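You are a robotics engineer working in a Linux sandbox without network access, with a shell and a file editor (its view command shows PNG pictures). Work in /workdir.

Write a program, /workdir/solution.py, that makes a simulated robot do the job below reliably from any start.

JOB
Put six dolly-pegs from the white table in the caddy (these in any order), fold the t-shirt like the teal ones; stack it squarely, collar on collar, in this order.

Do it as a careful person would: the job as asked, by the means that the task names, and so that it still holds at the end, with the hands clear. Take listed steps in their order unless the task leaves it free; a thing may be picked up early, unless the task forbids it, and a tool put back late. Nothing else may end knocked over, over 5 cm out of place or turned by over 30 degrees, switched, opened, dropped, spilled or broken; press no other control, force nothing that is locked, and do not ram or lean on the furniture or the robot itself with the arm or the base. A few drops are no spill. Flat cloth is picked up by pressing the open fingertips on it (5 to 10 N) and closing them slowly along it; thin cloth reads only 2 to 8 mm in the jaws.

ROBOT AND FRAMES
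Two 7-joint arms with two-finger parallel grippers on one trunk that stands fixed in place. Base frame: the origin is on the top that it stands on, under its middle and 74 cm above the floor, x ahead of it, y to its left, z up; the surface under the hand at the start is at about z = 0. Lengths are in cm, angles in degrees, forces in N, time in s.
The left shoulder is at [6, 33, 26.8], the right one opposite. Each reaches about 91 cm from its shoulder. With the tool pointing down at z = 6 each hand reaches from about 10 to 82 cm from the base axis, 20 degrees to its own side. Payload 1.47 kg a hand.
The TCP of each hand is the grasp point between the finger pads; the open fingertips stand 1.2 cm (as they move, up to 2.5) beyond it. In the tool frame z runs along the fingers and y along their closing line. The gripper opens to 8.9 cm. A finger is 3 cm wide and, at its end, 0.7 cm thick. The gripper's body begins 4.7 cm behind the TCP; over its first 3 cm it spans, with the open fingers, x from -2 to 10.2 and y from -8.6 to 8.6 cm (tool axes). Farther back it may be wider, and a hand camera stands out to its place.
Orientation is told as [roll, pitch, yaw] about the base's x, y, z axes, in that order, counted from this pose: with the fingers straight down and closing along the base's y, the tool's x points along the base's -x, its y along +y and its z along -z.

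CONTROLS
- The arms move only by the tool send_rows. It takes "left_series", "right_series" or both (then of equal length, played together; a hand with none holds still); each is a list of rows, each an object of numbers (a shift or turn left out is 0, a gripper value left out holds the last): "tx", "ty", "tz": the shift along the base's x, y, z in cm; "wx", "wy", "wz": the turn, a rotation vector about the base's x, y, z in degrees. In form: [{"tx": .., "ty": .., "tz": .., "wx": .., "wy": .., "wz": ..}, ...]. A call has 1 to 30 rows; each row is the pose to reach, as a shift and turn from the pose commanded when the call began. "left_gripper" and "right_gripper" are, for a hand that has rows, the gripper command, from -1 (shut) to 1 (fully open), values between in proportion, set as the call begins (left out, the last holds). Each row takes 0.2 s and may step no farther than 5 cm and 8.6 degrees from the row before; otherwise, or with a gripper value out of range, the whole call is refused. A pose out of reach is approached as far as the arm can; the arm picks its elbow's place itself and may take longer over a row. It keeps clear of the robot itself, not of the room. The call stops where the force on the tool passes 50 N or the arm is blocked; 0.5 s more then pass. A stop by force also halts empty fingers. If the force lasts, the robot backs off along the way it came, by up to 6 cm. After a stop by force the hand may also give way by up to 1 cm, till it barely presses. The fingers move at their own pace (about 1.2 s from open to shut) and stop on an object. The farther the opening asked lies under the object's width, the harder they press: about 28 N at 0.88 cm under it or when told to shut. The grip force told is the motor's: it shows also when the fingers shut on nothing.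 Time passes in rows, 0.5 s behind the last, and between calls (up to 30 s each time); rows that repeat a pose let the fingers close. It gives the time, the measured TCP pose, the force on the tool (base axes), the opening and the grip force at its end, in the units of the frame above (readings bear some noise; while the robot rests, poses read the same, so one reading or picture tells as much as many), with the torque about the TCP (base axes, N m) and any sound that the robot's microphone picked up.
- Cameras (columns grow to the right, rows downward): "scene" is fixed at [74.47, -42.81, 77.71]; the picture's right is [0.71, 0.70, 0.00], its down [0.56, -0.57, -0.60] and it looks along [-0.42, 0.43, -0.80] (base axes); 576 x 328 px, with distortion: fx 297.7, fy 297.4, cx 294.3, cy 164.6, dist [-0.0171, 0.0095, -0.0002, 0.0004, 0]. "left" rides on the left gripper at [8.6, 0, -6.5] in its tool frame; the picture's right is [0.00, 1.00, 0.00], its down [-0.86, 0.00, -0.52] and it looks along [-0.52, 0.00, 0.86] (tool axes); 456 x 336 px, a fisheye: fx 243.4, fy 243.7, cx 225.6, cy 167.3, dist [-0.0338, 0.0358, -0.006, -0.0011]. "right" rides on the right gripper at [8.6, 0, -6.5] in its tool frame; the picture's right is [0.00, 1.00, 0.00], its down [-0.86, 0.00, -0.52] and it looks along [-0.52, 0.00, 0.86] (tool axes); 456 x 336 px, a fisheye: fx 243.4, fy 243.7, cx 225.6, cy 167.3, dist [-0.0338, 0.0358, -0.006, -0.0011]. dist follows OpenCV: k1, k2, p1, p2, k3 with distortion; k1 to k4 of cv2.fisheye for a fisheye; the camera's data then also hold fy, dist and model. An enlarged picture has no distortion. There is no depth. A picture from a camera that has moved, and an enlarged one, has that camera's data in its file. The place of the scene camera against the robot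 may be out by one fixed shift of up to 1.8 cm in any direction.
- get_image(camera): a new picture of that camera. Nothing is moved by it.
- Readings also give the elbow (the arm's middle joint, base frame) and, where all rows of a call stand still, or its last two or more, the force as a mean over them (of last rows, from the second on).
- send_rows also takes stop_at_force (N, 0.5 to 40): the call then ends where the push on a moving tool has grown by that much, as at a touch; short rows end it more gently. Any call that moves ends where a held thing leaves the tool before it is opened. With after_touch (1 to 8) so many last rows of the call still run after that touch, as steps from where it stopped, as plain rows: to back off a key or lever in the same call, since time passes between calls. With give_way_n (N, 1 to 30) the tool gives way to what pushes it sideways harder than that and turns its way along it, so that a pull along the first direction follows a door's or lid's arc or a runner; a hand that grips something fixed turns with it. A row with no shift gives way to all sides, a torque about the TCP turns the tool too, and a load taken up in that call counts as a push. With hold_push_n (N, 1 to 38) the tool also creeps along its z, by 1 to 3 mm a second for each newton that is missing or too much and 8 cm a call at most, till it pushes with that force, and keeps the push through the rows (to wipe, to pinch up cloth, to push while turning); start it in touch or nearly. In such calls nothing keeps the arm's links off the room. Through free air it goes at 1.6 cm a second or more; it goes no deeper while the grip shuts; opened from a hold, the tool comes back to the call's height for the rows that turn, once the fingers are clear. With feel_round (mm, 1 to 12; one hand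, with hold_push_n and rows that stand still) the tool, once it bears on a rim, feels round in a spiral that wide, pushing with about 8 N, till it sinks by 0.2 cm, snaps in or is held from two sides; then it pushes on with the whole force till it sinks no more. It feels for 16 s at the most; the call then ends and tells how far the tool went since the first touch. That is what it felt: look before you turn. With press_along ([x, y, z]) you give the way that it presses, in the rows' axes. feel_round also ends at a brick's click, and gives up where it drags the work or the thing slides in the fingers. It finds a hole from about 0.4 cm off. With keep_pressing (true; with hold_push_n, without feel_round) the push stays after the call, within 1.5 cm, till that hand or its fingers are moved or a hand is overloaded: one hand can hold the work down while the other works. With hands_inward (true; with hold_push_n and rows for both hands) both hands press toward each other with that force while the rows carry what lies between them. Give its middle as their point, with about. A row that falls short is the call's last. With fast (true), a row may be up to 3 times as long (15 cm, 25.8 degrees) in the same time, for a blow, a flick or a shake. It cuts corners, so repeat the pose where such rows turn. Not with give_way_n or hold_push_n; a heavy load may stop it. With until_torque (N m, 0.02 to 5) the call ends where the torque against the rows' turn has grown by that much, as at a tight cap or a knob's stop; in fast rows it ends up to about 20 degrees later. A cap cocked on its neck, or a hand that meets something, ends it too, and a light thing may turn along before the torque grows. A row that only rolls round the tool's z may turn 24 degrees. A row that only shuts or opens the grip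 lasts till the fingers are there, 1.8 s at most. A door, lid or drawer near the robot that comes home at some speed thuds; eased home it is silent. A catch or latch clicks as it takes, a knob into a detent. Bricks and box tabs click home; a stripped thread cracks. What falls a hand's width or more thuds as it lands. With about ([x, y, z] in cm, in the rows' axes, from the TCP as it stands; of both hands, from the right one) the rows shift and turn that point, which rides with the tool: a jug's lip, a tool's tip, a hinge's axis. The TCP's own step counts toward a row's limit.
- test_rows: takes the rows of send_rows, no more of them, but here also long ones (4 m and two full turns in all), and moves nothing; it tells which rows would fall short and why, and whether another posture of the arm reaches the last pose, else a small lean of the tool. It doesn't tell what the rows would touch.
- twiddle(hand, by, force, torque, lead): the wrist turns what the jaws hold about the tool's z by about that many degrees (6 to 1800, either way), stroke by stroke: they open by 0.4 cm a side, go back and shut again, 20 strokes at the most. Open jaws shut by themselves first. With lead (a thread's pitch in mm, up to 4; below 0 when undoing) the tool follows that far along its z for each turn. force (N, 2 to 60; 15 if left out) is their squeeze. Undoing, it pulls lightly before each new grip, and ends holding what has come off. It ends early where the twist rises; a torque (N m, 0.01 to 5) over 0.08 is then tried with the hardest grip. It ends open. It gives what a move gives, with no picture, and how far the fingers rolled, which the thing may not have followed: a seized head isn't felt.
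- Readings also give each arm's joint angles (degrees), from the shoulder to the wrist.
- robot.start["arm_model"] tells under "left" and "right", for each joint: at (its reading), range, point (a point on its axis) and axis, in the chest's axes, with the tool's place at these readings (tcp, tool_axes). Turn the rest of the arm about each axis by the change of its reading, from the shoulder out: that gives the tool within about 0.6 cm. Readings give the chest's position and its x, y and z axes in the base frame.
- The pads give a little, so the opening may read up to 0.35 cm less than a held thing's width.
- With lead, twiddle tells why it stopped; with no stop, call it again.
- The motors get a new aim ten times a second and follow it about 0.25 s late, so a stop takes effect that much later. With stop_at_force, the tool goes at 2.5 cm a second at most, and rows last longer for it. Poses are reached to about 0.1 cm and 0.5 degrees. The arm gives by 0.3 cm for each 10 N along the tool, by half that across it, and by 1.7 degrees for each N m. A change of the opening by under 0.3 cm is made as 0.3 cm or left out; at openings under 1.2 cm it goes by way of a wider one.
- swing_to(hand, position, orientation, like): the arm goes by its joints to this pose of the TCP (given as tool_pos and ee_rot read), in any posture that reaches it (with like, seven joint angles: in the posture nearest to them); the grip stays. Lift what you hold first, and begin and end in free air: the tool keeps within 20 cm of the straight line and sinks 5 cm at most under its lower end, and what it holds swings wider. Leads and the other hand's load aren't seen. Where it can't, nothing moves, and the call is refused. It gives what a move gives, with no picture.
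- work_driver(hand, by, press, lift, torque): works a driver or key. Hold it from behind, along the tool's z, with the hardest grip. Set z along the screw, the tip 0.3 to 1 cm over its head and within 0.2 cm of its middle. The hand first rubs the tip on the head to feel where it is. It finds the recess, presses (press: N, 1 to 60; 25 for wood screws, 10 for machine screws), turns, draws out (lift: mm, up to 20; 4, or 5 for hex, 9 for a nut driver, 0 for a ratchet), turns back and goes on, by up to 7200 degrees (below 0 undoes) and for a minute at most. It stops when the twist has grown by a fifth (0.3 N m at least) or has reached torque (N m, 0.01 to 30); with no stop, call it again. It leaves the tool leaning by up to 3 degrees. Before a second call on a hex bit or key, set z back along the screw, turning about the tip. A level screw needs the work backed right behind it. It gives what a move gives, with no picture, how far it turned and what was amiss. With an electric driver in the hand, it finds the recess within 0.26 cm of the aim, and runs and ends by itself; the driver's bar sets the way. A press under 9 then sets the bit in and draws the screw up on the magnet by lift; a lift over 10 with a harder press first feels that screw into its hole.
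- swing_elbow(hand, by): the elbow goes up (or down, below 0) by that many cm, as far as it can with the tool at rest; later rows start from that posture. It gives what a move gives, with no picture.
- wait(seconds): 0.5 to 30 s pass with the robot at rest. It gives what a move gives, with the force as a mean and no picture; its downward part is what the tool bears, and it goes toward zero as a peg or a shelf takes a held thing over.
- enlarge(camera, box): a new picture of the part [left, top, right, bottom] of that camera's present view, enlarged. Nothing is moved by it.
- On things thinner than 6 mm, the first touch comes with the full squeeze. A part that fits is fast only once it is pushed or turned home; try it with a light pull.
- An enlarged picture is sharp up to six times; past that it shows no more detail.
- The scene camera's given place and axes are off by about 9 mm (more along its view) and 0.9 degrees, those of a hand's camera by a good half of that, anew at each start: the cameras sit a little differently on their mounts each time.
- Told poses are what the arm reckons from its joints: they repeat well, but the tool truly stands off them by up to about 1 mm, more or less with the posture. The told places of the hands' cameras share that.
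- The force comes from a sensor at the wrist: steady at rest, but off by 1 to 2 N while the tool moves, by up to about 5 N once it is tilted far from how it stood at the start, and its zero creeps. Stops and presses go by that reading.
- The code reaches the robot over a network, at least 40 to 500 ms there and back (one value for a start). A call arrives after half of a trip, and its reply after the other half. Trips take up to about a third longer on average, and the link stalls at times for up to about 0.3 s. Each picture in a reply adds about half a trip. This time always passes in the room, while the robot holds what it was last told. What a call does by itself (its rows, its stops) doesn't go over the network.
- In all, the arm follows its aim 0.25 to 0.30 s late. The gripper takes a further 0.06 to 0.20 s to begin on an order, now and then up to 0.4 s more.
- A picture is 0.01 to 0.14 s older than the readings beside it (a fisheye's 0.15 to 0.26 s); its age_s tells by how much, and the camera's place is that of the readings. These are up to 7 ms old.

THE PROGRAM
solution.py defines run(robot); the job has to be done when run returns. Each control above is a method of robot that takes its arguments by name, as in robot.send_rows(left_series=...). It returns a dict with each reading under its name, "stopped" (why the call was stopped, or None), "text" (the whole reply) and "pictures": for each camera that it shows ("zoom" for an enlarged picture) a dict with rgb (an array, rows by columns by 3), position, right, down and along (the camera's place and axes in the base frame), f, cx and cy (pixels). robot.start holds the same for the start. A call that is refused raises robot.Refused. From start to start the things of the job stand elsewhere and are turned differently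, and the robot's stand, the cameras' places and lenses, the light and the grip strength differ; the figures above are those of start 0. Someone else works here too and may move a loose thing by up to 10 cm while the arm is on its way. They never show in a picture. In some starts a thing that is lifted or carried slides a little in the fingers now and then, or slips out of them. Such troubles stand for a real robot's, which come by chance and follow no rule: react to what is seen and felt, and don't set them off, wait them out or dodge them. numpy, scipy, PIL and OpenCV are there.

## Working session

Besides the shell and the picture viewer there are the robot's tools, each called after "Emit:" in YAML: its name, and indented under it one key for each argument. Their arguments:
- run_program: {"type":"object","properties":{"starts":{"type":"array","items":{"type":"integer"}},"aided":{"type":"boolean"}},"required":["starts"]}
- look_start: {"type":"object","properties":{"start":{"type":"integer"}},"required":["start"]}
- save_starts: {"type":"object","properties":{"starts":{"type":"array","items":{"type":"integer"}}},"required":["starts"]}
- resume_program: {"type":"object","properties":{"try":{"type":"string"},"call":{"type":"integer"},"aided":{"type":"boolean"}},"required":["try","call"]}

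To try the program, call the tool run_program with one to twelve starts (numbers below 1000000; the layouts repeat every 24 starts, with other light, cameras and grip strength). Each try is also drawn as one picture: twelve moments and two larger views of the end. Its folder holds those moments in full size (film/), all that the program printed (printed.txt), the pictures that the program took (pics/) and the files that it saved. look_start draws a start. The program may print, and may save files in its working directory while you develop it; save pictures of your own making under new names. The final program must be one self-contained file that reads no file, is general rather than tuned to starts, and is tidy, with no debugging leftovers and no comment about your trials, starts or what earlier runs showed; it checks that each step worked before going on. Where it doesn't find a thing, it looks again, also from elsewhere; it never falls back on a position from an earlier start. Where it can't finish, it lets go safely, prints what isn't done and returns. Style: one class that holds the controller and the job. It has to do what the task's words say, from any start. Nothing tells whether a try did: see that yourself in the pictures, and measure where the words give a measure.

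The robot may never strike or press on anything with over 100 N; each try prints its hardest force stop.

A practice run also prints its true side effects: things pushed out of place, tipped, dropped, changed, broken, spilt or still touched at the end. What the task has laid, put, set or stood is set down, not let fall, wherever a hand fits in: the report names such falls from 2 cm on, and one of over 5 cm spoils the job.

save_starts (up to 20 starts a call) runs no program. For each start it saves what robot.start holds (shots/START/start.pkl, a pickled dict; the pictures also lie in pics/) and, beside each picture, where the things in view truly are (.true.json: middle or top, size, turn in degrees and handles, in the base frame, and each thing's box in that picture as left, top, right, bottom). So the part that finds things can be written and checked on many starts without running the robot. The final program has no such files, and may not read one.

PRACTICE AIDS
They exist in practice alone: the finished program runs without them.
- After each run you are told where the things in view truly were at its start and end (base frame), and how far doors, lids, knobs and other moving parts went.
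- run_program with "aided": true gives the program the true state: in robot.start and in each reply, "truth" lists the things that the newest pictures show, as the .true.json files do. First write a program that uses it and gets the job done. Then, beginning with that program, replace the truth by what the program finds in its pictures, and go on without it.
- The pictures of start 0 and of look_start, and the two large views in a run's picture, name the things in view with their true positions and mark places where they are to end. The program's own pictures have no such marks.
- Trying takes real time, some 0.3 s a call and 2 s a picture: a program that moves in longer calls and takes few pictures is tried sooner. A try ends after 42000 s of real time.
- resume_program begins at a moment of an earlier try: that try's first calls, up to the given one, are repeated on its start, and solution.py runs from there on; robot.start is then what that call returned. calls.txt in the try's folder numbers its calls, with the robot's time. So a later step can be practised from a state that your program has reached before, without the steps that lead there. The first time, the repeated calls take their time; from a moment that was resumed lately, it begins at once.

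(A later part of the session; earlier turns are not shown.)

View /tmp/all0.png

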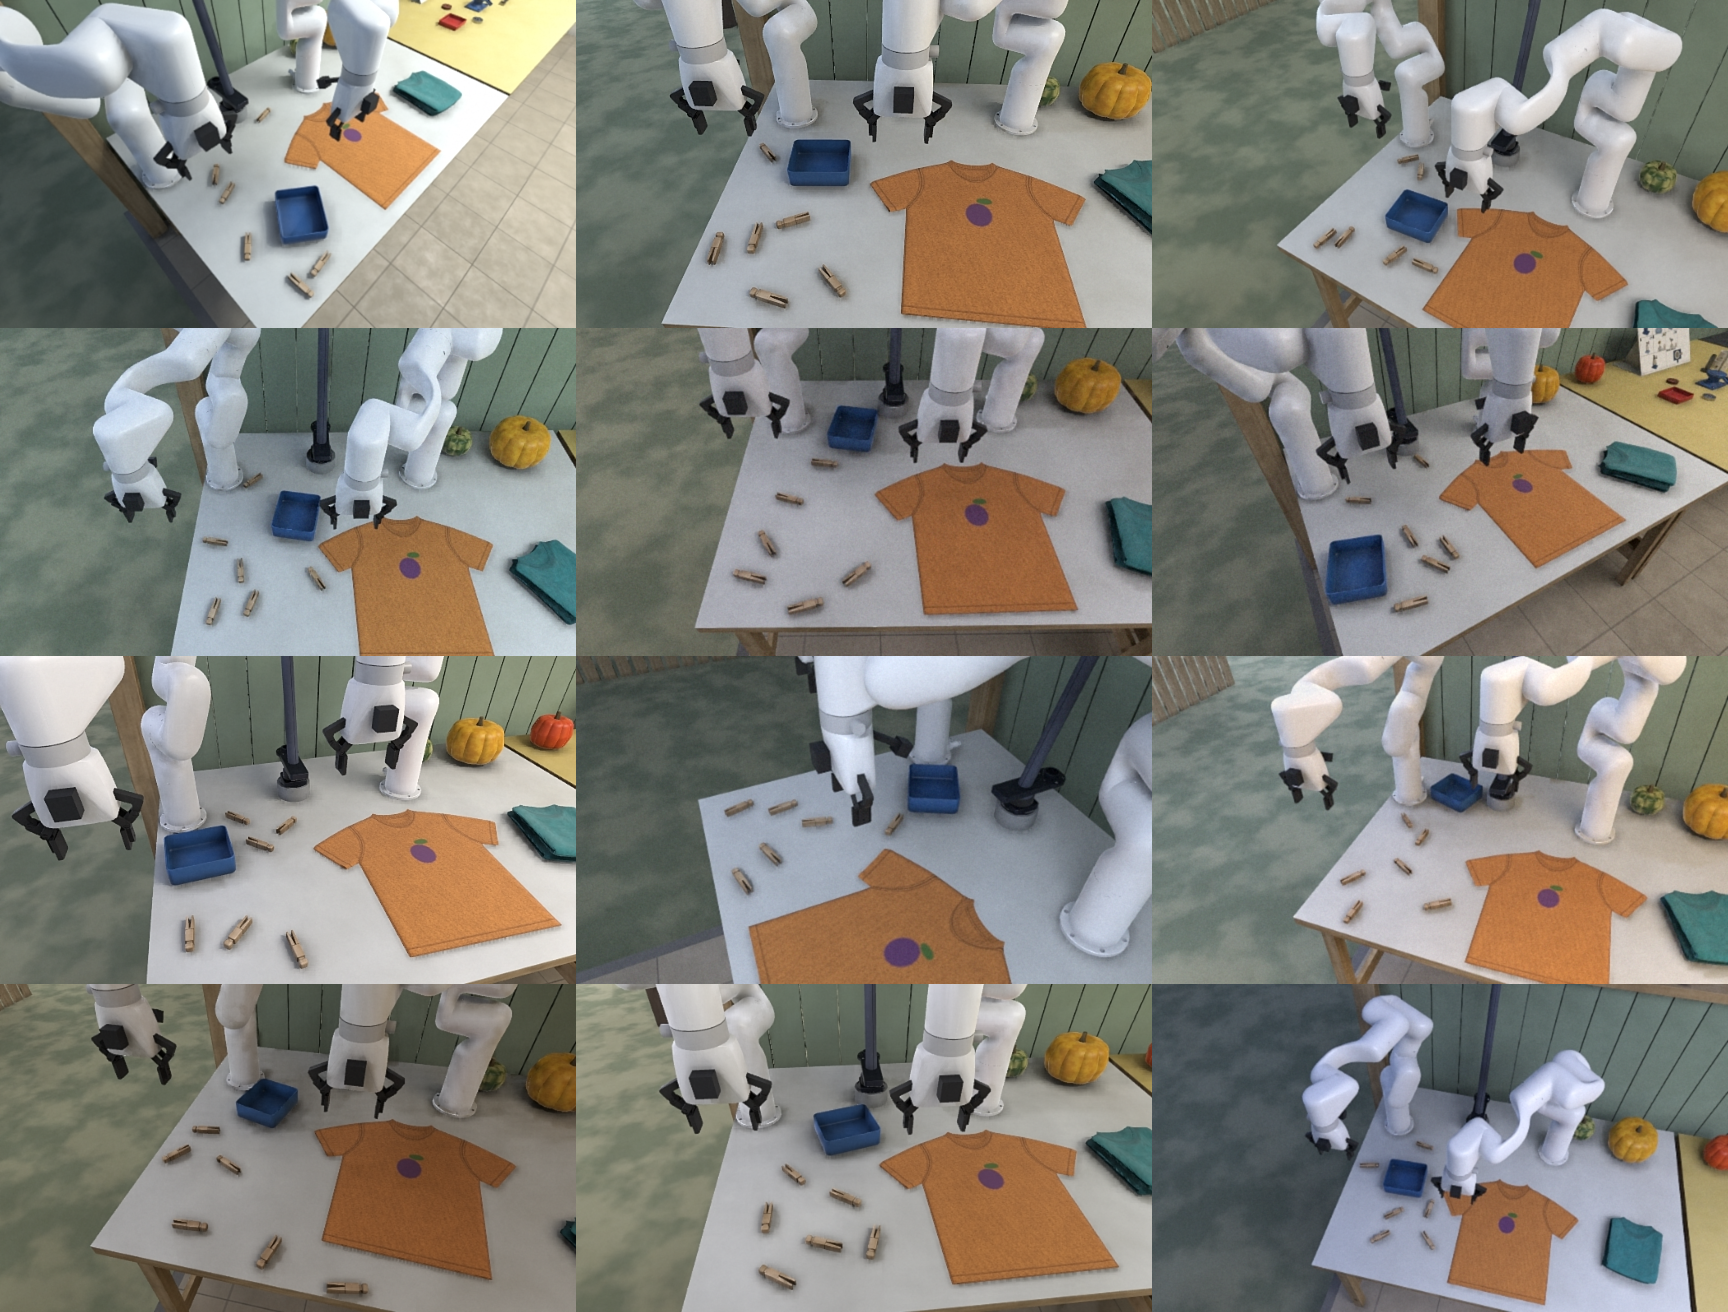

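View /tmp/all1.png

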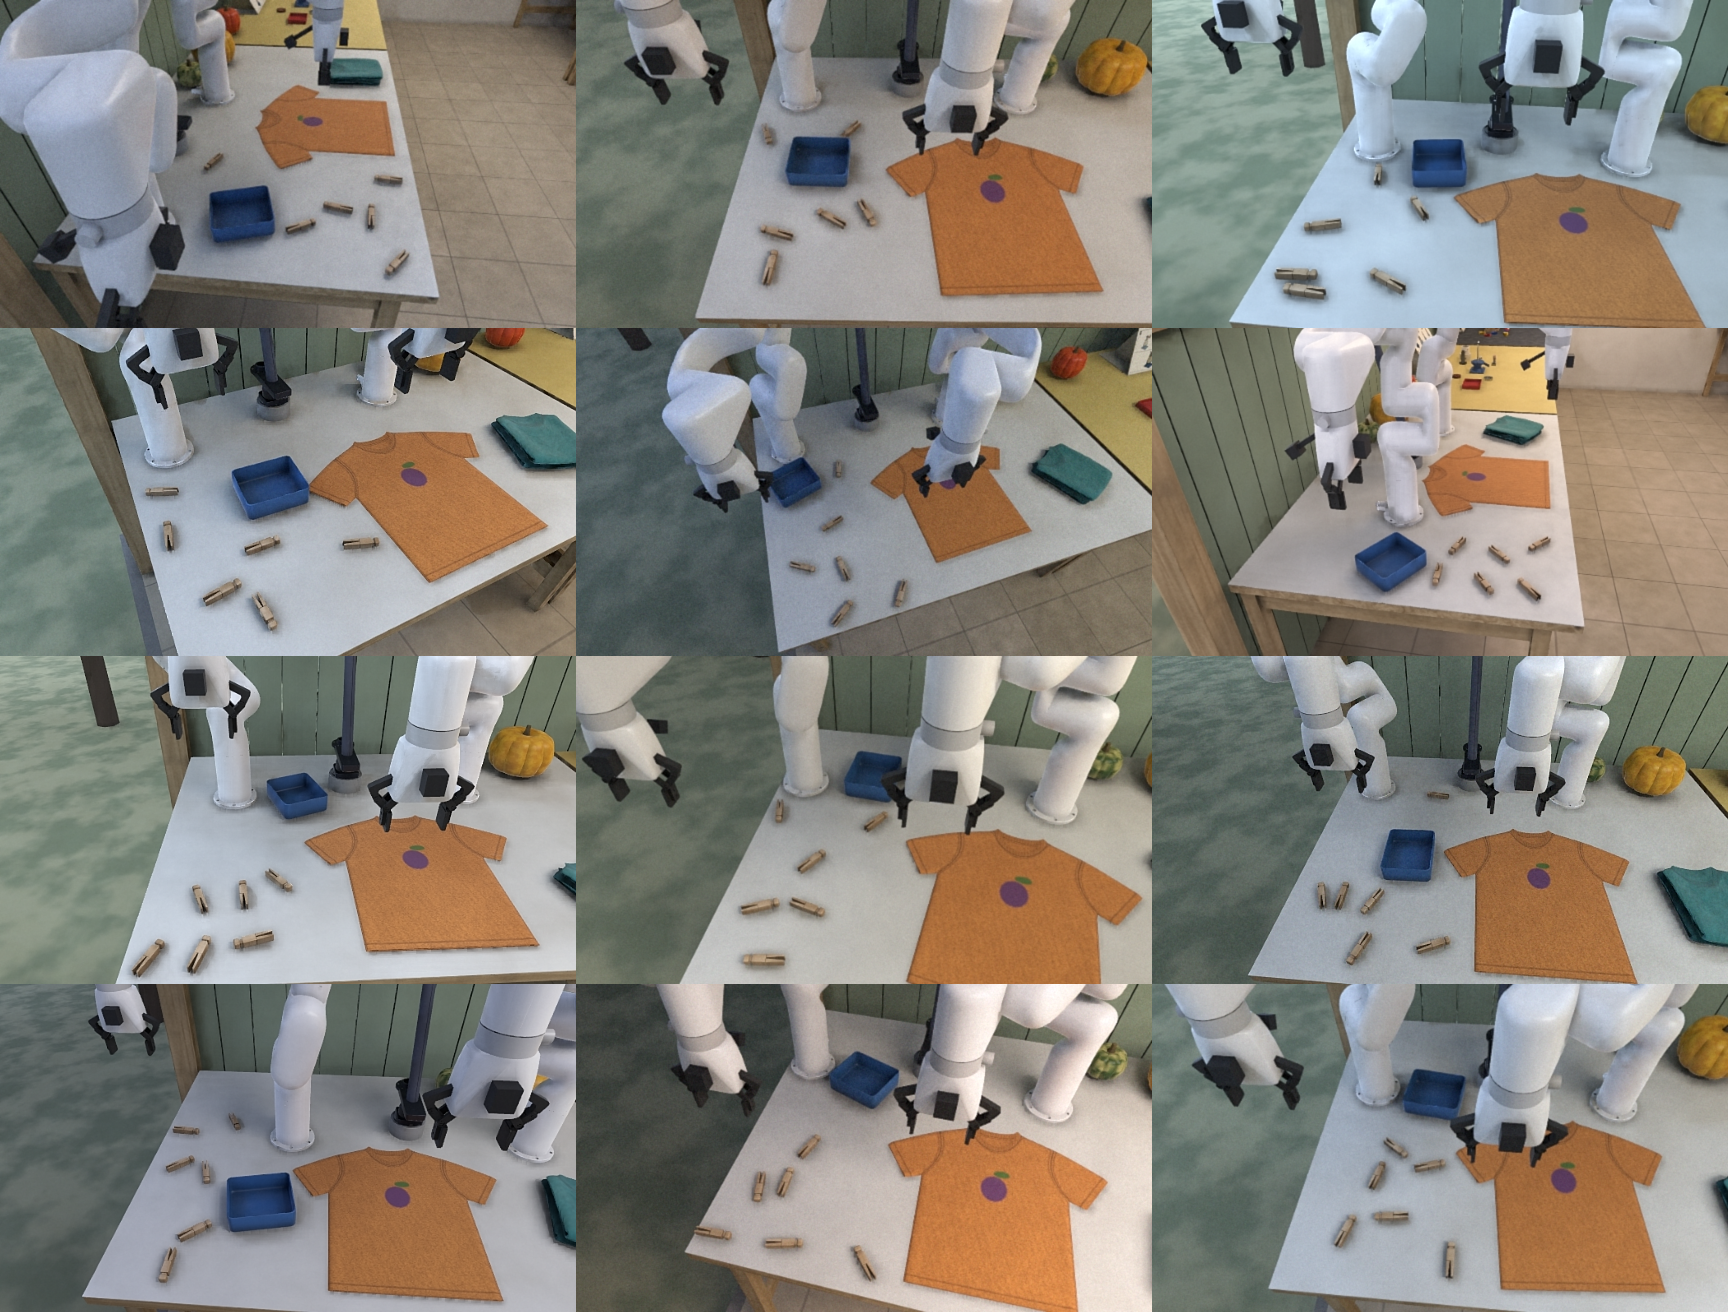

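```bash
cd /workdir; python3 -c "
import json,pickle
for s in range(24):
    seen={}
    for c in ['scene','left','right']:
        for t in json.load(open(f'shots/{s}/pics/000_{c}.true.json'))['things']:
            t=dict(t); t.pop('box',None)
            seen[json.dumps(t)]=t
    d=pickle.load(open(f'shots/{s}/start.pkl','rb'))
    print('==',s,'L',d['left_tool_pos'],d['left_ee_rot'],'R',d['right_tool_pos'],d['right_ee_rot'],'cam',d['pictures']['scene']['position'],d['pictures']['scene']['f'], d['arm_model']['left']['point'][0],d['chest position'])
    print('   pegs',[(t['centre'][0],t['centre'][1],t['yaw']) for t in seen.values() if t['name']=='dolly-peg'], set(tuple(t['size']) for t in seen.values() if t['name']=='dolly-peg'))
    for t in seen.values():
        if t['name']!='dolly-peg' and 'top' not in t:
            t.pop('own_corners',None)
            print('   ',t)
"
```

```text
== 0 L [45.97, 5.41, 24.16] [0.0, 0.0, 0.0] R [36.21, -28.87, 31.23] [-0.1, -0.1, -0.1] cam [ 74.47 -42.81  77.71] 297.7 [6.0, 33.0, 0.0] [0.0, -0.01, 26.8]
   pegs [(61.3, -26.0, -85.0), (26.6, -22.9, -155.0), (18.4, -21.4, 49.0), (44.2, -29.1, -132.0), (61.1, -18.4, -173.0), (8.2, 7.7, 14.0)] {(1.6, 7.6, 1.6)}
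    {'name': 'small orange t-shirt', 'centre': [40.4, 24.0, 0.2], 'corners': [[63.5, 7.3, 0.2], [63.6, 40.6, 0.2], [28.9, 49.2, 0.3], [28.9, -1.2, 0.3]], 'top_z': 0.8, 'lies_open': 1.0, 'neck': [20.1, 24.0, 0.2]}
    {'name': 'caddy', 'centre': [47.9, -12.6, 2.5], 'size': [15.0, 13.0, 5.0], 'yaw': -35.0, 'tilt': 0, 'foot_top_z': [0.0, 5.0]}
== 1 L [46.2, -2.58, 24.77] [0.0, 0.0, 0.0] R [44.97, -36.19, 24.23] [-0.1, 0.0, 0.1] cam [105.37  -3.58  67.44] 395.6 [6.0, 33.0, 0.0] [0.01, 0.01, 26.81]
   pegs [(24.4, -37.5, 129.0), (48.0, -25.6, -155.0), (67.2, -26.4, 165.0), (56.4, -40.4, 94.0), (53.3, -32.8, -90.0), (63.0, -14.9, -48.0)] {(1.6, 7.6, 1.6)}
    {'name': 'small orange t-shirt', 'centre': [46.5, 16.4, 0.2], 'corners': [[70.5, 31.9, 0.2], [36.3, 42.2, 0.3], [33.8, -8.2, 0.3], [68.8, -1.4, 0.2]], 'top_z': 0.9, 'lies_open': 1.0, 'neck': [26.2, 17.5, 0.2]}
    {'name': 'caddy', 'centre': [29.8, -21.9, 2.5], 'size': [15.0, 13.0, 5.0], 'yaw': -87.0, 'tilt': 0, 'foot_top_z': [0.0, 5.0]}
== 2 L [45.23, 9.5, 25.53] [0.0, 0.1, -0.1] R [38.7, -25.38, 28.96] [0.0, 0.0, 0.0] cam [109.5   43.1   99.59] 432.4 [6.0, 33.0, 0.0] [0.01, 0.0, 26.8]
   pegs [(52.5, 1.1, 5.0), (59.4, -29.0, -96.0), (21.6, -20.9, -63.0), (56.1, -24.4, 93.0), (18.6, -28.1, -129.0), (53.9, -8.0, -106.0)] {(1.6, 7.6, 1.6)}
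    {'name': 'small orange t-shirt', 'centre': [40.4, 24.0, 0.2], 'corners': [[63.5, 7.3, 0.2], [63.6, 40.6, 0.2], [28.9, 49.2, 0.3], [28.9, -1.2, 0.3]], 'top_z': 0.8, 'lies_open': 1.0, 'neck': [20.1, 24.0, 0.2]}
    {'name': 'caddy', 'centre': [39.7, -10.0, 2.5], 'size': [15.0, 13.0, 5.0], 'yaw': 96.0, 'tilt': 0, 'foot_top_z': [0.0, 5.0]}
== 3 L [45.88, 5.79, 26.7] [0.0, 0.1, 0.1] R [44.71, -42.45, 28.34] [0.1, -0.1, 0.0] cam [108.44  -8.12 106.29] 432.4 [6.0, 33.0, 0.0] [-0.0, -0.0, 26.8]
   pegs [(8.3, -23.1, -137.0), (53.5, -20.6, -109.0), (45.9, -2.8, 120.0), (43.3, -24.4, -82.0), (33.2, -32.9, 170.0), (55.8, -30.5, -104.0)] {(1.6, 7.6, 1.6)}
    {'name': 'small orange t-shirt', 'centre': [45.4, 24.0, 0.2], 'corners': [[68.5, 7.3, 0.2], [68.6, 40.6, 0.2], [33.9, 49.2, 0.3], [33.9, -1.2, 0.3]], 'top_z': 0.8, 'lies_open': 1.0, 'neck': [25.1, 24.0, 0.2]}
    {'name': 'caddy', 'centre': [24.9, -8.3, 2.5], 'size': [15.0, 13.0, 5.0], 'yaw': 170.0, 'tilt': 0, 'foot_top_z': [0.0, 5.0]}
== 4 L [45.86, 6.17, 23.43] [0.0, 0.0, 0.1] R [42.17, -32.17, 27.21] [0.1, 0.0, 0.0] cam [101.59  -8.46  76.41] 383.4 [6.0, 33.0, 0.0] [-0.01, 0.01, 26.81]
   pegs [(52.6, -33.0, 123.0), (38.9, -29.3, -18.0), (25.6, -20.9, -9.0), (61.1, -11.1, 41.0), (61.6, -35.4, 165.0), (68.7, -22.1, 17.0)] {(1.6, 7.6, 1.6)}
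    {'name': 'small orange t-shirt', 'centre': [47.2, 19.4, 0.2], 'corners': [[70.6, 3.1, 0.2], [70.0, 36.4, 0.2], [35.3, 44.4, 0.3], [36.2, -6.0, 0.3]], 'top_z': 1.0, 'lies_open': 1.0, 'neck': [26.9, 19.0, 0.2]}
    {'name': 'caddy', 'centre': [12.6, -12.8, 2.5], 'size': [15.0, 13.0, 5.0], 'yaw': 169.0, 'tilt': 0, 'foot_top_z': [0.0, 5.0]}
== 5 L [45.8, 6.58, 24.44] [0.0, 0.0, 0.0] R [40.25, -22.79, 27.32] [0.0, -0.1, 0.1] cam [ 90.52 -32.81  66.92] 315.0 [6.0, 33.0, 0.0] [0.02, -0.0, 26.79]
   pegs [(10.7, 1.3, 99.0), (47.8, -8.4, -87.0), (39.3, -15.9, 91.0), (50.6, -13.9, 123.0), (57.4, -23.5, 168.0), (19.2, -23.8, 147.0)] {(1.6, 7.6, 1.6)}
    {'name': 'small orange t-shirt', 'centre': [40.4, 24.0, 0.2], 'corners': [[63.5, 7.3, 0.2], [63.6, 40.6, 0.2], [28.9, 49.2, 0.3], [28.9, -1.2, 0.3]], 'top_z': 0.8, 'lies_open': 1.0, 'neck': [20.1, 24.0, 0.2]}
    {'name': 'caddy', 'centre': [43.7, -31.2, 2.5], 'size': [15.0, 13.0, 5.0], 'yaw': 162.0, 'tilt': 0, 'foot_top_z': [0.0, 5.0]}
== 6 L [38.99, 3.98, 29.29] [0.0, 0.0, 0.0] R [44.76, -42.81, 24.15] [0.0, 0.0, 0.0] cam [ 95.89 -25.56  58.92] 371.4 [6.0, 33.0, 0.0] [-0.01, -0.0, 26.8]
   pegs [(46.3, -32.3, -93.0), (54.6, -13.1, -83.0), (22.9, -14.5, -42.0), (48.3, -23.2, -134.0), (16.6, -6.0, 41.0), (10.1, -18.5, -45.0)] {(1.6, 7.6, 1.6)}
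    {'name': 'small orange t-shirt', 'centre': [38.4, 24.0, 0.2], 'corners': [[61.1, 6.8, 0.2], [62.0, 40.0, 0.2], [27.6, 49.5, 0.3], [26.3, -0.9, 0.3]], 'top_z': 0.8, 'lies_open': 1.0, 'neck': [18.1, 24.5, 0.2]}
    {'name': 'caddy', 'centre': [25.1, -29.2, 2.5], 'size': [15.0, 13.0, 5.0], 'yaw': 94.0, 'tilt': 0, 'foot_top_z': [0.0, 5.0]}
== 7 L [45.68, 7.28, 26.53] [0.0, 0.0, 0.0] R [41.81, -26.8, 33.72] [0.0, 0.0, 0.0] cam [63.69 60.63 72.78] 425.6 [6.0, 33.0, 0.0] [-0.01, -0.01, 26.79]
   pegs [(52.8, -26.7, 98.0), (63.3, -31.2, 105.0), (29.1, -9.2, -52.0), (46.3, -17.8, 76.0), (67.2, -6.2, -166.0), (59.7, -11.7, -161.0)] {(1.6, 7.6, 1.6)}
    {'name': 'small orange t-shirt', 'centre': [45.5, 22.8, 0.2], 'corners': [[68.3, 5.6, 0.2], [69.0, 38.9, 0.2], [34.6, 48.3, 0.3], [33.4, -2.2, 0.3]], 'top_z': 0.8, 'lies_open': 1.0, 'neck': [25.2, 23.3, 0.2]}
    {'name': 'caddy', 'centre': [14.7, -16.0, 2.5], 'size': [15.0, 13.0, 5.0], 'yaw': 62.0, 'tilt': 0, 'foot_top_z': [0.0, 5.0]}
== 8 L [38.53, 6.58, 33.52] [0.1, 0.2, -0.2] R [48.86, -39.59, 25.88] [0.0, 0.0, 0.0] cam [123.1   26.76  90.03] 432.4 [6.0, 33.0, 0.0] [0.02, 0.01, 26.81]
   pegs [(20.5, -27.6, -44.0), (51.7, -4.3, -145.0), (61.6, -24.9, -94.0), (41.3, -19.5, 151.0), (26.9, -19.2, -93.0), (50.1, -31.5, 56.0)] {(1.6, 7.6, 1.6)}
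    {'name': 'small orange t-shirt', 'centre': [42.2, 23.9, 0.2], 'corners': [[66.0, 8.2, 0.2], [64.6, 41.5, 0.2], [29.6, 48.6, 0.3], [31.8, -1.8, 0.3]], 'top_z': 0.9, 'lies_open': 1.0, 'neck': [21.9, 23.0, 0.2]}
== 9 L [46.1, 3.78, 24.01] [0.1, 0.0, 0.0] R [47.87, -38.46, 26.87] [0.0, -0.1, 0.0] cam [105.09   6.02  65.01] 364.8 [6.0, 33.0, 0.0] [0.01, 0.01, 26.8]
   pegs [(45.1, -24.7, 153.0), (33.7, -35.4, -171.0), (70.9, 8.0, 11.0), (64.2, -26.4, 5.0), (66.7, -8.2, -107.0), (44.3, -39.2, -127.0)] {(1.6, 7.6, 1.6)}
    {'name': 'small orange t-shirt', 'centre': [39.1, 19.3, 0.2], 'corners': [[63.0, 34.8, 0.2], [28.9, 45.1, 0.3], [26.4, -5.3, 0.3], [61.4, 1.6, 0.2]], 'top_z': 0.8, 'lies_open': 1.0, 'neck': [18.8, 20.3, 0.2]}
    {'name': 'caddy', 'centre': [20.0, -21.4, 2.5], 'size': [15.0, 13.0, 5.0], 'yaw': -16.0, 'tilt': 0, 'foot_top_z': [0.0, 5.0]}
== 10 L [45.79, 6.73, 24.19] [0.0, 0.0, 0.0] R [45.07, -29.58, 26.43] [0.0, 0.0, 0.0] cam [101.48 -10.21  64.01] 390.6 [6.0, 33.0, 0.0] [0.01, 0.01, 26.8]
   pegs [(40.8, -10.0, -34.0), (59.5, -23.7, 148.0), (53.3, -4.9, -108.0), (32.3, -21.9, -50.0), (52.8, -14.9, 158.0), (44.9, -26.9, -92.0)] {(1.6, 7.6, 1.6)}
    {'name': 'small orange t-shirt', 'centre': [40.4, 25.0, 0.2], 'corners': [[63.7, 8.6, 0.2], [63.3, 41.9, 0.2], [28.6, 50.1, 0.3], [29.3, -0.4, 0.3]], 'top_z': 0.8, 'lies_open': 1.0, 'neck': [20.1, 24.7, 0.2]}
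    {'name': 'caddy', 'centre': [17.8, -8.4, 2.5], 'size': [15.0, 13.0, 5.0], 'yaw': -75.0, 'tilt': 0, 'foot_top_z': [0.0, 5.0]}
== 11 L [49.15, 1.13, 26.46] [-0.1, 0.0, 0.0] R [45.56, -39.87, 32.06] [0.0, -0.1, 0.0] cam [116.53  10.7  146.51] 432.4 [6.0, 33.0, 0.0] [0.0, 0.01, 26.79]
   pegs [(15.0, -19.3, -9.0), (42.8, -10.3, 83.0), (55.2, -7.6, -45.0), (57.7, -24.8, -136.0), (47.6, -22.6, 42.0), (29.5, -38.5, 15.0)] {(1.6, 7.6, 1.6)}
    {'name': 'small orange t-shirt', 'centre': [45.4, 19.0, 0.2], 'corners': [[68.5, 2.3, 0.2], [68.5, 35.6, 0.2], [33.9, 44.2, 0.3], [33.9, -6.2, 0.3]], 'top_z': 0.8, 'lies_open': 1.0, 'neck': [25.1, 19.0, 0.2]}
    {'name': 'caddy', 'centre': [33.0, -22.1, 2.5], 'size': [15.0, 13.0, 5.0], 'yaw': 93.0, 'tilt': 0, 'foot_top_z': [0.0, 5.0]}
== 12 L [46.06, 4.26, 25.53] [0.0, 0.0, 0.1] R [26.91, -67.18, 28.64] [0.0, 0.0, 0.0] cam [ 46.59 -91.18  69.83] 388.2 [6.0, 33.0, 0.0] [0.0, -0.01, 26.8]
   pegs [(42.7, -28.9, -60.0), (65.0, -37.6, 141.0), (60.0, -23.9, -4.0), (14.9, -6.2, 157.0), (51.7, -21.7, 78.0), (65.5, -9.3, 85.0)] {(1.6, 7.6, 1.6)}
    {'name': 'small orange t-shirt', 'centre': [45.4, 19.0, 0.2], 'corners': [[68.5, 2.3, 0.2], [68.5, 35.6, 0.2], [33.9, 44.2, 0.3], [33.9, -6.2, 0.3]], 'top_z': 0.8, 'lies_open': 1.0, 'neck': [25.1, 19.0, 0.2]}
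    {'name': 'caddy', 'centre': [27.9, -27.7, 2.5], 'size': [15.0, 13.0, 5.0], 'yaw': -163.0, 'tilt': 0, 'foot_top_z': [0.0, 5.0]}
== 13 L [51.79, 2.43, 26.82] [0.1, -0.1, 0.0] R [44.74, -43.77, 31.85] [0.0, -0.1, 0.0] cam [ 97.56 -11.45  73.27] 382.9 [6.0, 33.0, 0.0] [0.0, 0.0, 26.79]
   pegs [(22.4, -40.3, -70.0), (62.5, -32.0, 86.0), (50.2, -20.2, 148.0), (20.5, -17.0, -126.0), (54.2, -32.2, 163.0), (48.5, -12.1, -63.0)] {(1.6, 7.6, 1.6)}
    {'name': 'small orange t-shirt', 'centre': [44.3, 19.0, 0.2], 'corners': [[68.0, 3.2, 0.2], [66.8, 36.4, 0.2], [31.9, 43.8, 0.3], [33.7, -6.7, 0.3]], 'top_z': 0.8, 'lies_open': 1.0, 'neck': [24.0, 18.2, 0.2]}
    {'name': 'caddy', 'centre': [34.1, -24.3, 2.5], 'size': [15.0, 13.0, 5.0], 'yaw': -91.0, 'tilt': 0, 'foot_top_z': [0.0, 5.0]}
== 14 L [46.19, 2.71, 33.0] [-0.1, 0.0, 0.1] R [35.67, -44.28, 34.22] [0.0, 0.0, 0.0] cam [103.99  -3.89  60.07] 432.4 [6.0, 33.0, 0.0] [-0.02, -0.0, 26.81]
   pegs [(30.7, -17.8, 121.0), (18.7, -29.9, 99.0), (56.1, -34.5, 176.0), (52.1, -20.4, 152.0), (38.7, -37.1, -164.0), (52.4, -37.4, 4.0)] {(1.6, 7.6, 1.6)}
    {'name': 'small orange t-shirt', 'centre': [34.5, 16.0, 0.2], 'corners': [[58.6, 0.7, 0.2], [56.7, 33.9, 0.2], [21.6, 40.5, 0.3], [24.5, -9.9, 0.3]], 'top_z': 0.8, 'lies_open': 1.0, 'neck': [14.2, 14.8, 0.2]}
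== 15 L [50.56, 6.54, 34.14] [0.0, 0.0, -0.1] R [35.6, -29.47, 32.72] [0.0, -0.2, 0.2] cam [ 96.04 -41.13  65.94] 402.8 [6.0, 33.0, 0.0] [-0.02, -0.01, 26.81]
   pegs [(60.3, -28.8, -86.0), (54.8, -4.5, -20.0), (20.7, -38.3, 157.0), (46.1, -23.2, 0.0), (53.1, -34.3, 9.0), (34.8, -40.2, 81.0)] {(1.6, 7.6, 1.6)}
    {'name': 'small orange t-shirt', 'centre': [45.4, 19.0, 0.2], 'corners': [[68.5, 2.3, 0.2], [68.6, 35.6, 0.2], [33.9, 44.2, 0.3], [33.9, -6.2, 0.3]], 'top_z': 0.8, 'lies_open': 1.0, 'neck': [25.1, 19.0, 0.2]}
    {'name': 'caddy', 'centre': [32.2, -15.2, 2.5], 'size': [15.0, 13.0, 5.0], 'yaw': 87.0, 'tilt': 0, 'foot_top_z': [0.0, 5.0]}
== 16 L [53.78, 2.99, 26.96] [0.0, 0.0, -0.1] R [42.08, -42.91, 23.77] [0.1, 0.0, 0.0] cam [ 88.69 -25.87  82.46] 289.8 [6.0, 33.0, 0.0] [-0.02, -0.01, 26.8]
   pegs [(56.9, -24.2, 99.0), (20.4, -16.8, -105.0), (53.0, -35.4, -29.0), (41.6, -23.9, -161.0), (68.4, -10.6, -127.0), (68.8, -27.3, 36.0)] {(1.6, 7.6, 1.6)}
    {'name': 'small orange t-shirt', 'centre': [39.7, 18.6, 0.2], 'corners': [[63.2, 2.5, 0.2], [62.5, 35.8, 0.2], [27.6, 43.5, 0.3], [28.8, -6.9, 0.3]], 'top_z': 0.8, 'lies_open': 1.0, 'neck': [19.4, 18.1, 0.2]}
    {'name': 'caddy', 'centre': [23.0, -33.0, 2.5], 'size': [15.0, 13.0, 5.0], 'yaw': 109.0, 'tilt': 0, 'foot_top_z': [0.0, 5.0]}
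== 17 L [49.72, -0.87, 31.69] [0.0, 0.0, -0.1] R [6.83, -73.05, 34.23] [0.0, 0.0, 0.0] cam [  39.09 -140.8    77.75] 432.4 [6.0, 33.0, 0.0] [-0.02, -0.01, 26.8]
   pegs [(48.1, -42.3, 134.0), (33.9, -60.4, -143.0), (37.1, -48.6, -134.0), (21.7, -58.9, 180.0), (45.2, -60.6, 41.0), (25.1, -46.5, 157.0)] {(1.6, 7.6, 1.6)}
    {'name': 'small orange t-shirt', 'centre': [29.0, -6.2, 0.2], 'corners': [[52.0, -23.1, 0.2], [52.3, 10.2, 0.2], [17.8, 19.2, 0.3], [17.2, -31.3, 0.3]], 'top_z': 0.8, 'lies_open': 1.0, 'neck': [8.7, -6.0, 0.2]}
    {'name': 'caddy', 'centre': [8.9, -57.4, 2.5], 'size': [15.0, 13.0, 5.0], 'yaw': 55.0, 'tilt': 0, 'foot_top_z': [0.0, 5.0]}
== 18 L [54.22, 1.76, 23.98] [0.0, 0.0, -0.1] R [38.04, -34.22, 34.22] [-0.1, 0.0, -0.1] cam [113.92 -22.42  62.79] 421.3 [6.0, 33.0, 0.0] [-0.0, 0.0, 26.79]
   pegs [(62.0, -45.2, 65.0), (42.7, -21.3, -50.0), (46.6, -28.8, 96.0), (47.5, -37.9, 111.0), (58.9, -26.4, -165.0), (61.6, -36.2, 74.0)] {(1.6, 7.6, 1.6)}
    {'name': 'small orange t-shirt', 'centre': [39.2, 11.4, 0.2], 'corners': [[62.2, -5.5, 0.2], [62.5, 27.8, 0.2], [27.9, 36.7, 0.3], [27.5, -13.7, 0.3]], 'top_z': 0.8, 'lies_open': 1.0, 'neck': [18.9, 11.6, 0.2]}
== 19 L [46.26, 1.84, 29.03] [0.0, 0.0, 0.0] R [44.3, -48.61, 25.63] [0.0, -0.1, 0.1] cam [94.26  0.12 71.99] 415.1 [6.0, 33.0, 0.0] [-0.0, -0.01, 26.8]
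   pegs [(46.5, -21.4, -13.0), (59.1, -26.2, -172.0), (47.8, -31.0, 26.0), (19.3, -36.3, -76.0), (34.2, -23.7, 57.0), (19.0, -11.3, 57.0)] {(1.6, 7.6, 1.6)}
    {'name': 'small orange t-shirt', 'centre': [38.7, 20.5, 0.2], 'corners': [[64.3, 33.0, 0.2], [31.6, 47.3, 0.3], [23.2, -2.4, 0.2], [58.7, 0.2, 0.2]], 'top_z': 0.8, 'lies_open': 1.0, 'neck': [18.7, 23.9, 0.2]}
== 20 L [45.4, 9.07, 26.43] [0.0, 0.0, 0.0] R [41.47, -29.28, 27.35] [0.0, 0.0, -0.1] cam [101.3   -1.16  70.2 ] 329.3 [6.0, 33.0, 0.0] [0.01, -0.01, 26.79]
   pegs [(52.2, -31.2, 91.0), (8.9, -11.1, 172.0), (53.3, -23.1, -115.0), (65.6, -23.0, -111.0), (52.5, -36.3, 114.0), (63.6, -6.8, 24.0)] {(1.6, 7.6, 1.6)}
    {'name': 'small orange t-shirt', 'centre': [45.4, 19.0, 0.2], 'corners': [[68.5, 2.3, 0.2], [68.6, 35.6, 0.2], [33.9, 44.2, 0.3], [33.9, -6.2, 0.3]], 'top_z': 0.8, 'lies_open': 1.0, 'neck': [25.1, 19.0, 0.2]}
    {'name': 'caddy', 'centre': [38.7, -16.1, 2.5], 'size': [15.0, 13.0, 5.0], 'yaw': -179.0, 'tilt': 0, 'foot_top_z': [0.0, 5.0]}
== 21 L [46.19, -2.78, 33.29] [0.0, 0.0, 0.0] R [6.85, -73.01, 26.96] [0.0, 0.0, 0.1] cam [ 94.41 -26.09  68.11] 394.3 [6.0, 33.0, 0.0] [0.01, 0.0, 26.8]
   pegs [(41.3, -52.0, 40.0), (-0.1, -51.0, -63.0), (19.8, -61.7, 40.0), (5.4, -64.2, -4.0), (50.3, -55.3, -89.0), (22.6, -54.1, -73.0)] {(1.6, 7.6, 1.6)}
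    {'name': 'small orange t-shirt', 'centre': [30.4, -6.0, 0.2], 'corners': [[53.5, -22.7, 0.2], [53.5, 10.6, 0.2], [18.9, 19.2, 0.3], [18.9, -31.2, 0.3]], 'top_z': 0.8, 'lies_open': 1.0, 'neck': [10.1, -6.0, 0.2]}
== 22 L [45.87, 5.81, 26.46] [0.0, 0.0, -0.1] R [46.74, -34.83, 23.56] [0.0, 0.0, 0.0] cam [97.06  4.57 80.07] 432.4 [6.0, 33.0, 0.0] [-0.0, 0.01, 26.8]
   pegs [(61.6, -20.7, 16.0), (61.7, -3.6, 131.0), (47.0, -25.8, 92.0), (49.7, -31.1, -77.0), (35.7, -24.0, 72.0), (63.0, -35.9, 4.0)] {(1.6, 7.6, 1.6)}
    {'name': 'small orange t-shirt', 'centre': [39.8, 20.6, 0.2], 'corners': [[63.4, 4.5, 0.2], [62.5, 37.8, 0.2], [27.7, 45.5, 0.3], [29.0, -4.9, 0.3]], 'top_z': 0.9, 'lies_open': 1.0, 'neck': [19.5, 20.0, 0.2]}
== 23 L [46.28, -0.8, 29.33] [0.0, 0.0, 0.0] R [40.86, -40.88, 33.22] [0.0, 0.0, 0.0] cam [82.18 -6.64 79.05] 389.2 [6.0, 33.0, 0.0] [-0.01, 0.01, 26.8]
   pegs [(49.5, -31.9, 75.0), (30.9, -15.4, 19.0), (26.3, -24.6, -36.0), (34.7, -27.7, 78.0), (54.0, -8.5, 91.0), (45.2, -22.5, -173.0)] {(1.6, 7.6, 1.6)}
    {'name': 'small orange t-shirt', 'centre': [35.0, 17.3, 0.2], 'corners': [[59.2, 2.1, 0.2], [57.0, 35.4, 0.2], [21.9, 41.7, 0.3], [25.2, -8.7, 0.3]], 'top_z': 0.8, 'lies_open': 1.0, 'neck': [14.7, 16.0, 0.2]}
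```

Emit:
look_start:
  start: 11

```text
clock: 0.0
left_tool_pos: [49.15, 1.13, 26.46]
left_ee_rot: [-0.1, 0.0, 0.0]
left_ft_force: [0.0, 0.0, 0.0]
left_torque: [0.0, 0.0, 0.0]
left_gripper_width: 8.89
left_gripper_force: 0.1
left_joint angles: [18.0, 12.4, 20.7, 96.4, -4.5, 72.0, -140.4]
left_elbow: [16.02, 27.79, 54.39]
right_tool_pos: [45.56, -39.87, 32.06]
right_ee_rot: [0.0, -0.1, 0.0]
right_ft_force: [0.0, 0.0, 0.0]
right_torque: [0.0, 0.0, 0.0]
right_gripper_width: 8.89
right_gripper_force: 0.0
right_joint angles: [-61.0, -21.8, 42.6, 117.0, 14.8, 79.7, 156.8]
right_elbow: [5.6, -24.9, 55.39]
chest position: [0.0, 0.01, 26.79]
chest axes: [[1.0, 0.0, 0.0], [0.0, 1.0, 0.0], [0.0, 0.0, 1.0]]
pictures: runs/003_start11/pics/000_scene.png, runs/003_start11/pics/000_right.png, runs/003_start11/pics/000_left.png
```

View /workdir/runs/003_start11/pics/000_scene.png

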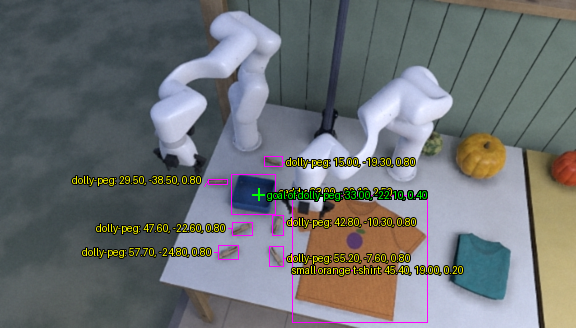

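```bash
cd /workdir; mkdir -p dev; cat > dev/cam.py <<'E'
import numpy as np, cv2, json, pickle
from PIL import Image
def project(p, P):
    P=np.asarray(P,float); d=P-np.asarray(p['position'])
    x=d@np.asarray(p['right']); y=d@np.asarray(p['down']); z=d@np.asarray(p['along'])
    f=p['f']; fy=p.get('fy',f); m=p.get('model')
    if m=='fisheye':
        r=np.hypot(x,y)+1e-9; th=np.arctan2(r,z); k=p['dist']
        td=th*(1+k[0]*th**2+k[1]*th**4+k[2]*th**6+k[3]*th**8)
        u=x/r*td; v=y/r*td
        u=np.where(th<1.3,u,1e3)
    else:
        zz=np.where(z>1e-3,z,1e-3); a=x/zz; b=y/zz; u,v=a,b
        if m=='radial':
            k=p['dist']; r2=a*a+b*b; g=1+k[0]*r2+k[1]*r2**2+k[4]*r2**3
            u=a*g+2*k[2]*a*b+k[3]*(r2+2*a*a); v=b*g+k[2]*(r2+2*b*b)+2*k[3]*a*b
            u=np.where(r2<4,u,1e3)
    return np.stack([f*u+p['cx'],fy*v+p['cy']],-1)
def ortho(p,x0,x1,y0,y1,s=8,z=0):
    # rows: x increasing downward ; cols: y increasing to the right
    X,Y=np.meshgrid(np.arange(x0,x1,1/s),np.arange(y0,y1,1/s),indexing='ij')
    uv=project(p,np.stack([X,Y,np.full_like(X,z)],-1)).astype(np.float32)
    return cv2.remap(p['rgb'],uv[...,0],uv[...,1],cv2.INTER_CUBIC)
def grid(im,x0,x1,y0,y1,s,step=10):
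    im=im.copy()
    for x in range(int(np.ceil(x0/step))*step,int(x1),step):
        r=int((x-x0)*s); im[r,::4]=(255,255,0); cv2.putText(im,str(x),(0,r-2),0,.4,(255,0,0))
    for y in range(int(np.ceil(y0/step))*step,int(y1),step):
        c=int((y-y0)*s); im[::4,c]=(255,255,0); cv2.putText(im,str(y),(c+2,10),0,.4,(255,0,0))
    return im
def load(png):
    p=json.load(open(png[:-4]+'.json')); p['rgb']=np.array(Image.open(png).convert('RGB')); return p
E
python3 -c "
import sys; sys.path.insert(0,'dev')
from cam import *
ims=[]
for s in [0,3,5,8,11,12,15,16,17,20,21,6]:
    p=pickle.load(open(f'shots/{s}/start.pkl','rb'))['pictures']['scene']
    b=(-20,80,-80,100)
    im=grid(ortho(p,*b,s=3.4,z=0),*b,3.4,20); cv2.putText(im,str(s),(20,40),0,1,(255,255,255),2); ims.append(im)
Image.fromarray(np.vstack([np.hstack(ims[i*3:i*3+3]) for i in range(4)])).save('/tmp/o.png')
"
```

```text
(no output)
```

View /tmp/o.png

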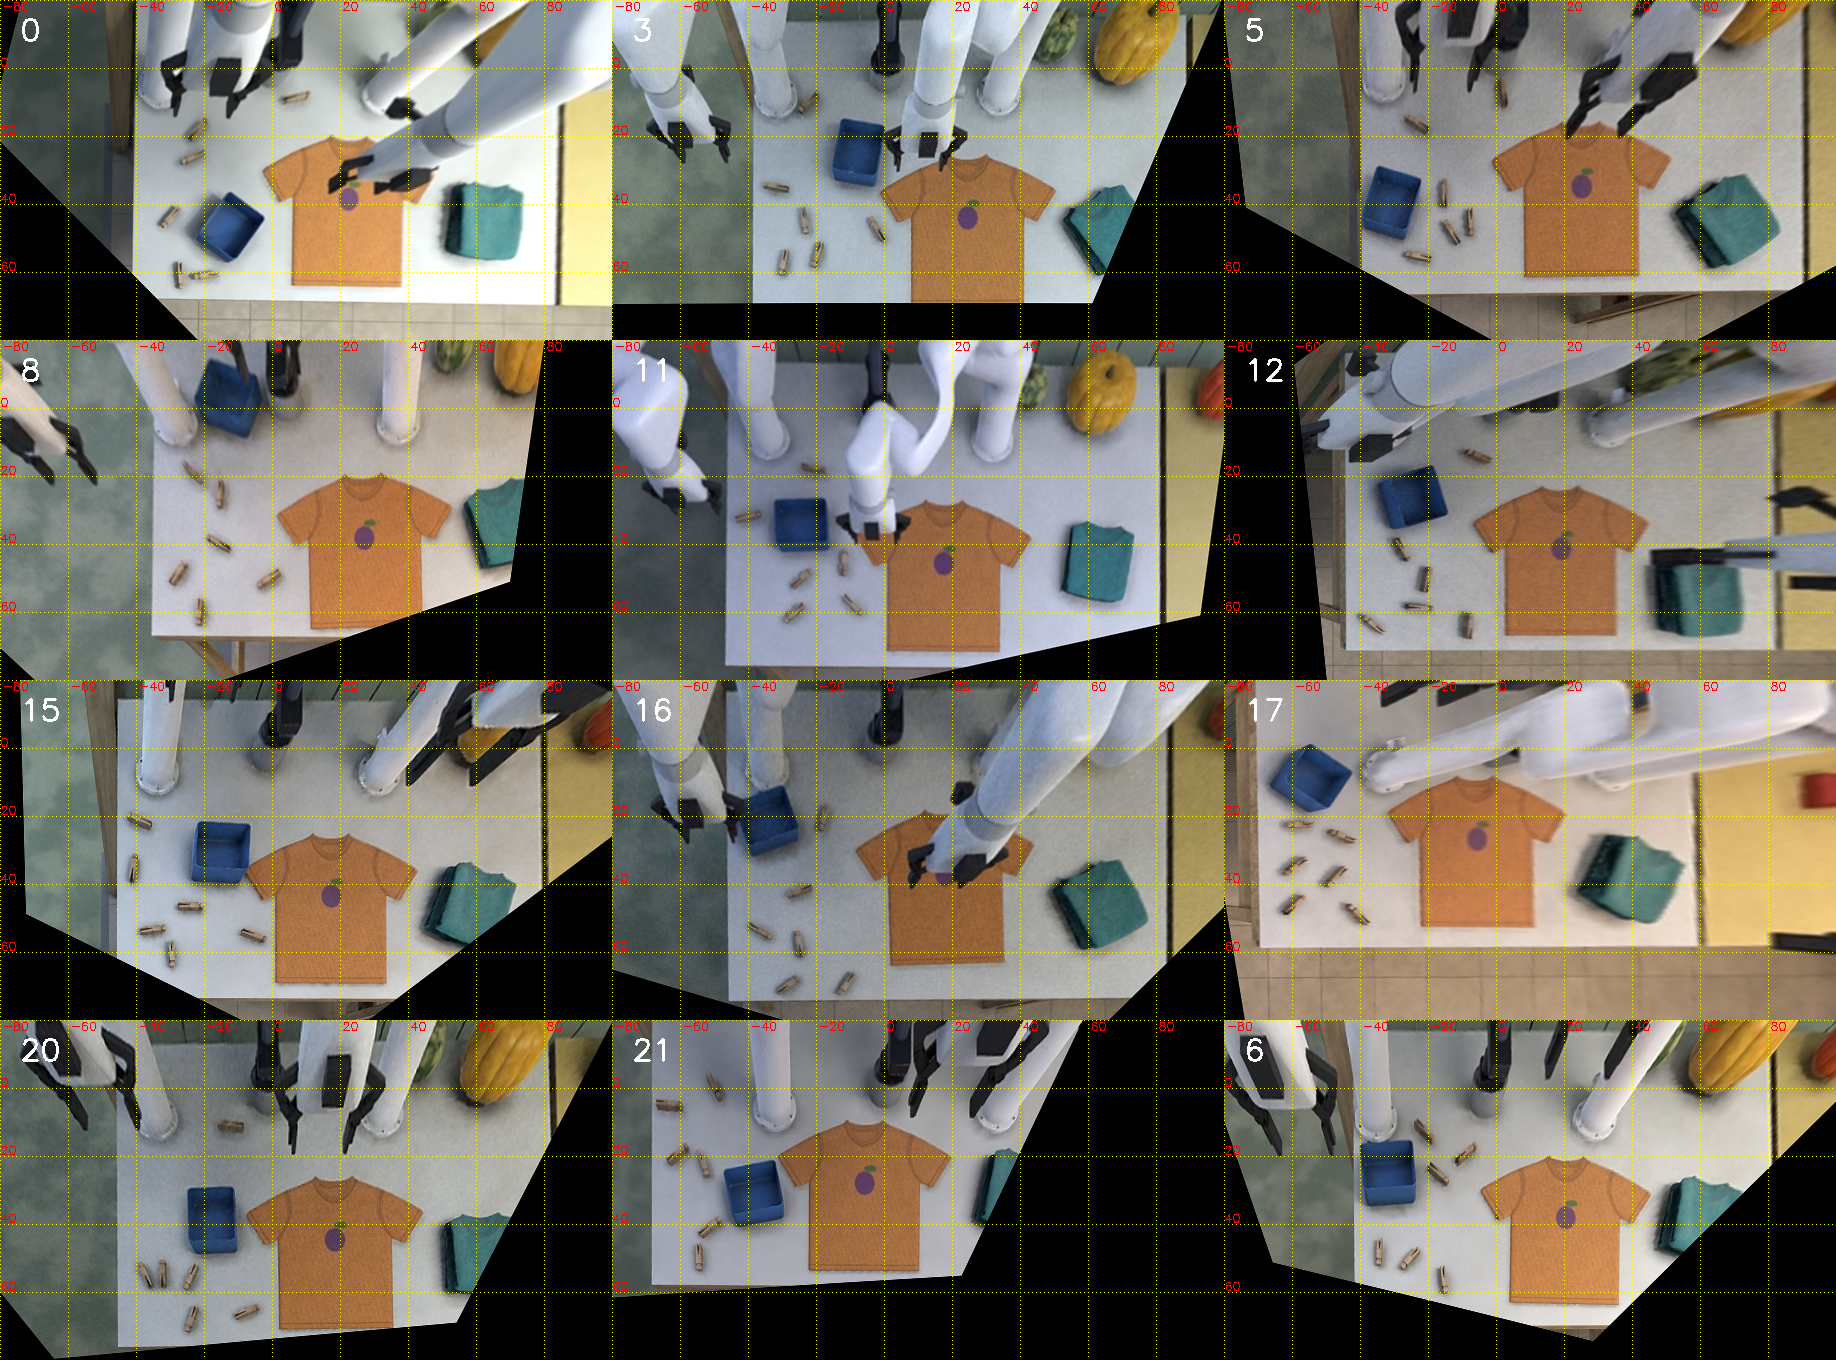

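```bash
cd /workdir; cat > dev/base.py <<'E'
import numpy as np, cv2, time
from scipy.spatial.transform import Rotation as Rot
R0=np.diag([-1.,1,-1])
def ori(yaw=0,pitch=0,roll=0): return Rot.from_euler('xyz',[roll,pitch,yaw],degrees=True)
class B:
    def __init__(s,robot):
        s.r=robot; s.last=robot.start; s.n=0
    def pos(s,h): return np.array(s.last[h+'_tool_pos'],float)
    def rot(s,h): return Rot.from_euler('xyz',s.last[h+'_ee_rot'],degrees=True)
    def show(s,tag=''):
        l=s.last
        print(tag,'t=%.1f'%l['clock'],l['stopped'],*[f"| {h[0]} {l[h+'_tool_pos']} {l[h+'_ee_rot']} F{l[h+'_ft_force']} w{l[h+'_gripper_width']} g{l[h+'_gripper_force']}" for h in('left','right')],flush=True)
    def path(s,ways,step=4.0,turn=8.0,grip=None,hold=0,**kw):
        """ways: {hand:[(pos,rot),...]} same count"""
        hs=list(ways); cur={h:(s.pos(h),s.rot(h)) for h in hs}; seq={h:[] for h in hs}
        prev=dict(cur)
        for k in range(len(ways[hs[0]])):
            tg={}
            for h in hs:
                p,r=ways[h][k]
                tg[h]=(prev[h][0] if p is None else np.array(p,float),prev[h][1] if r is None else r)
            n=max(max(np.linalg.norm(tg[h][0]-prev[h][0])/step,np.degrees((tg[h][1]*prev[h][1].inv()).magnitude())/turn) for h in hs)
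            n=max(1,int(np.ceil(n)))
            for h in hs:
                rv=(tg[h][1]*prev[h][1].inv()).as_rotvec()
                for i in range(1,n+1):
                    seq[h].append((prev[h][0]+(tg[h][0]-prev[h][0])*i/n,Rot.from_rotvec(rv*i/n)*prev[h][1]))
            prev=tg
        for h in hs: seq[h]+= [seq[h][-1]]*hold
        N=len(seq[hs[0]])
        for a in range(0,N,30):
            args={}
            for h in hs:
                rows=[]
                for p,r in seq[h][a:a+30]:
                    d=p-cur[h][0]; w=(r*cur[h][1].inv()).as_rotvec(degrees=True)
                    rows.append(dict(zip(('tx','ty','tz','wx','wy','wz'),map(float,[*d,*w]))))
                args[h+'_series']=rows
                if grip is not None: args[h+'_gripper']=float(grip[h] if isinstance(grip,dict) else grip)
                cur[h]=seq[h][min(a+29,N-1)]
            s.last=s.r.send_rows(**args,**kw)
            if s.last['stopped']: break
        return s.last
    def go(s,h,p,r=None,**kw): return s.path({h:[(p,r)]},**kw)
    def pic(s,c): return s.r.get_image(camera=c)['pictures'][c]
E
cat > dev/mk.sh <<'E'
#!/bin/bash
# usage: mk.sh exp.py  -> solution.py = base + cam + exp
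cd /workdir; cat dev/cam.py dev/base.py "$@" > solution.py
E
chmod +x dev/mk.sh
cat > dev/e1.py <<'E'
def run(robot):
    b=B(robot); t=time.time()
    print(robot.start.get('truth'))
    b.go('left',[45,55,30],ori(0,25)); b.show(); print(time.time()-t, list(b.last['pictures']), b.last['text'])
    p=b.pic('left'); print(time.time()-t)
    b.go('left',[50,62,22],ori(0,31)); b.show(); print(time.time()-t)
    r=robot.get_image(camera='left'); print(r.get('truth'), r.keys())
    r=robot.enlarge(camera='left',box=[110,50,350,290]); print({k:(v if k!='rgb' else v.shape) for k,v in r['pictures']['zoom'].items()})
    print(time.time()-t)
    b.go('left',[32,62,10],ori(0,-20)); b.show(); print(time.time()-t)
    r=robot.enlarge(camera='left',box=[110,50,350,290])
    robot.enlarge(camera='scene',box=[440,220,530,310])
    b.go('left',[45,20,35],ori(0,31)); b.show(); print(time.time()-t)
    r=robot.enlarge(camera='left',box=[60,0,400,300])
    print(robot.test_rows(right_series=[{'tx':20,'ty':60,'tz':-30}]))
E
dev/mk.sh dev/e1.py
```

```text
(no output)
```

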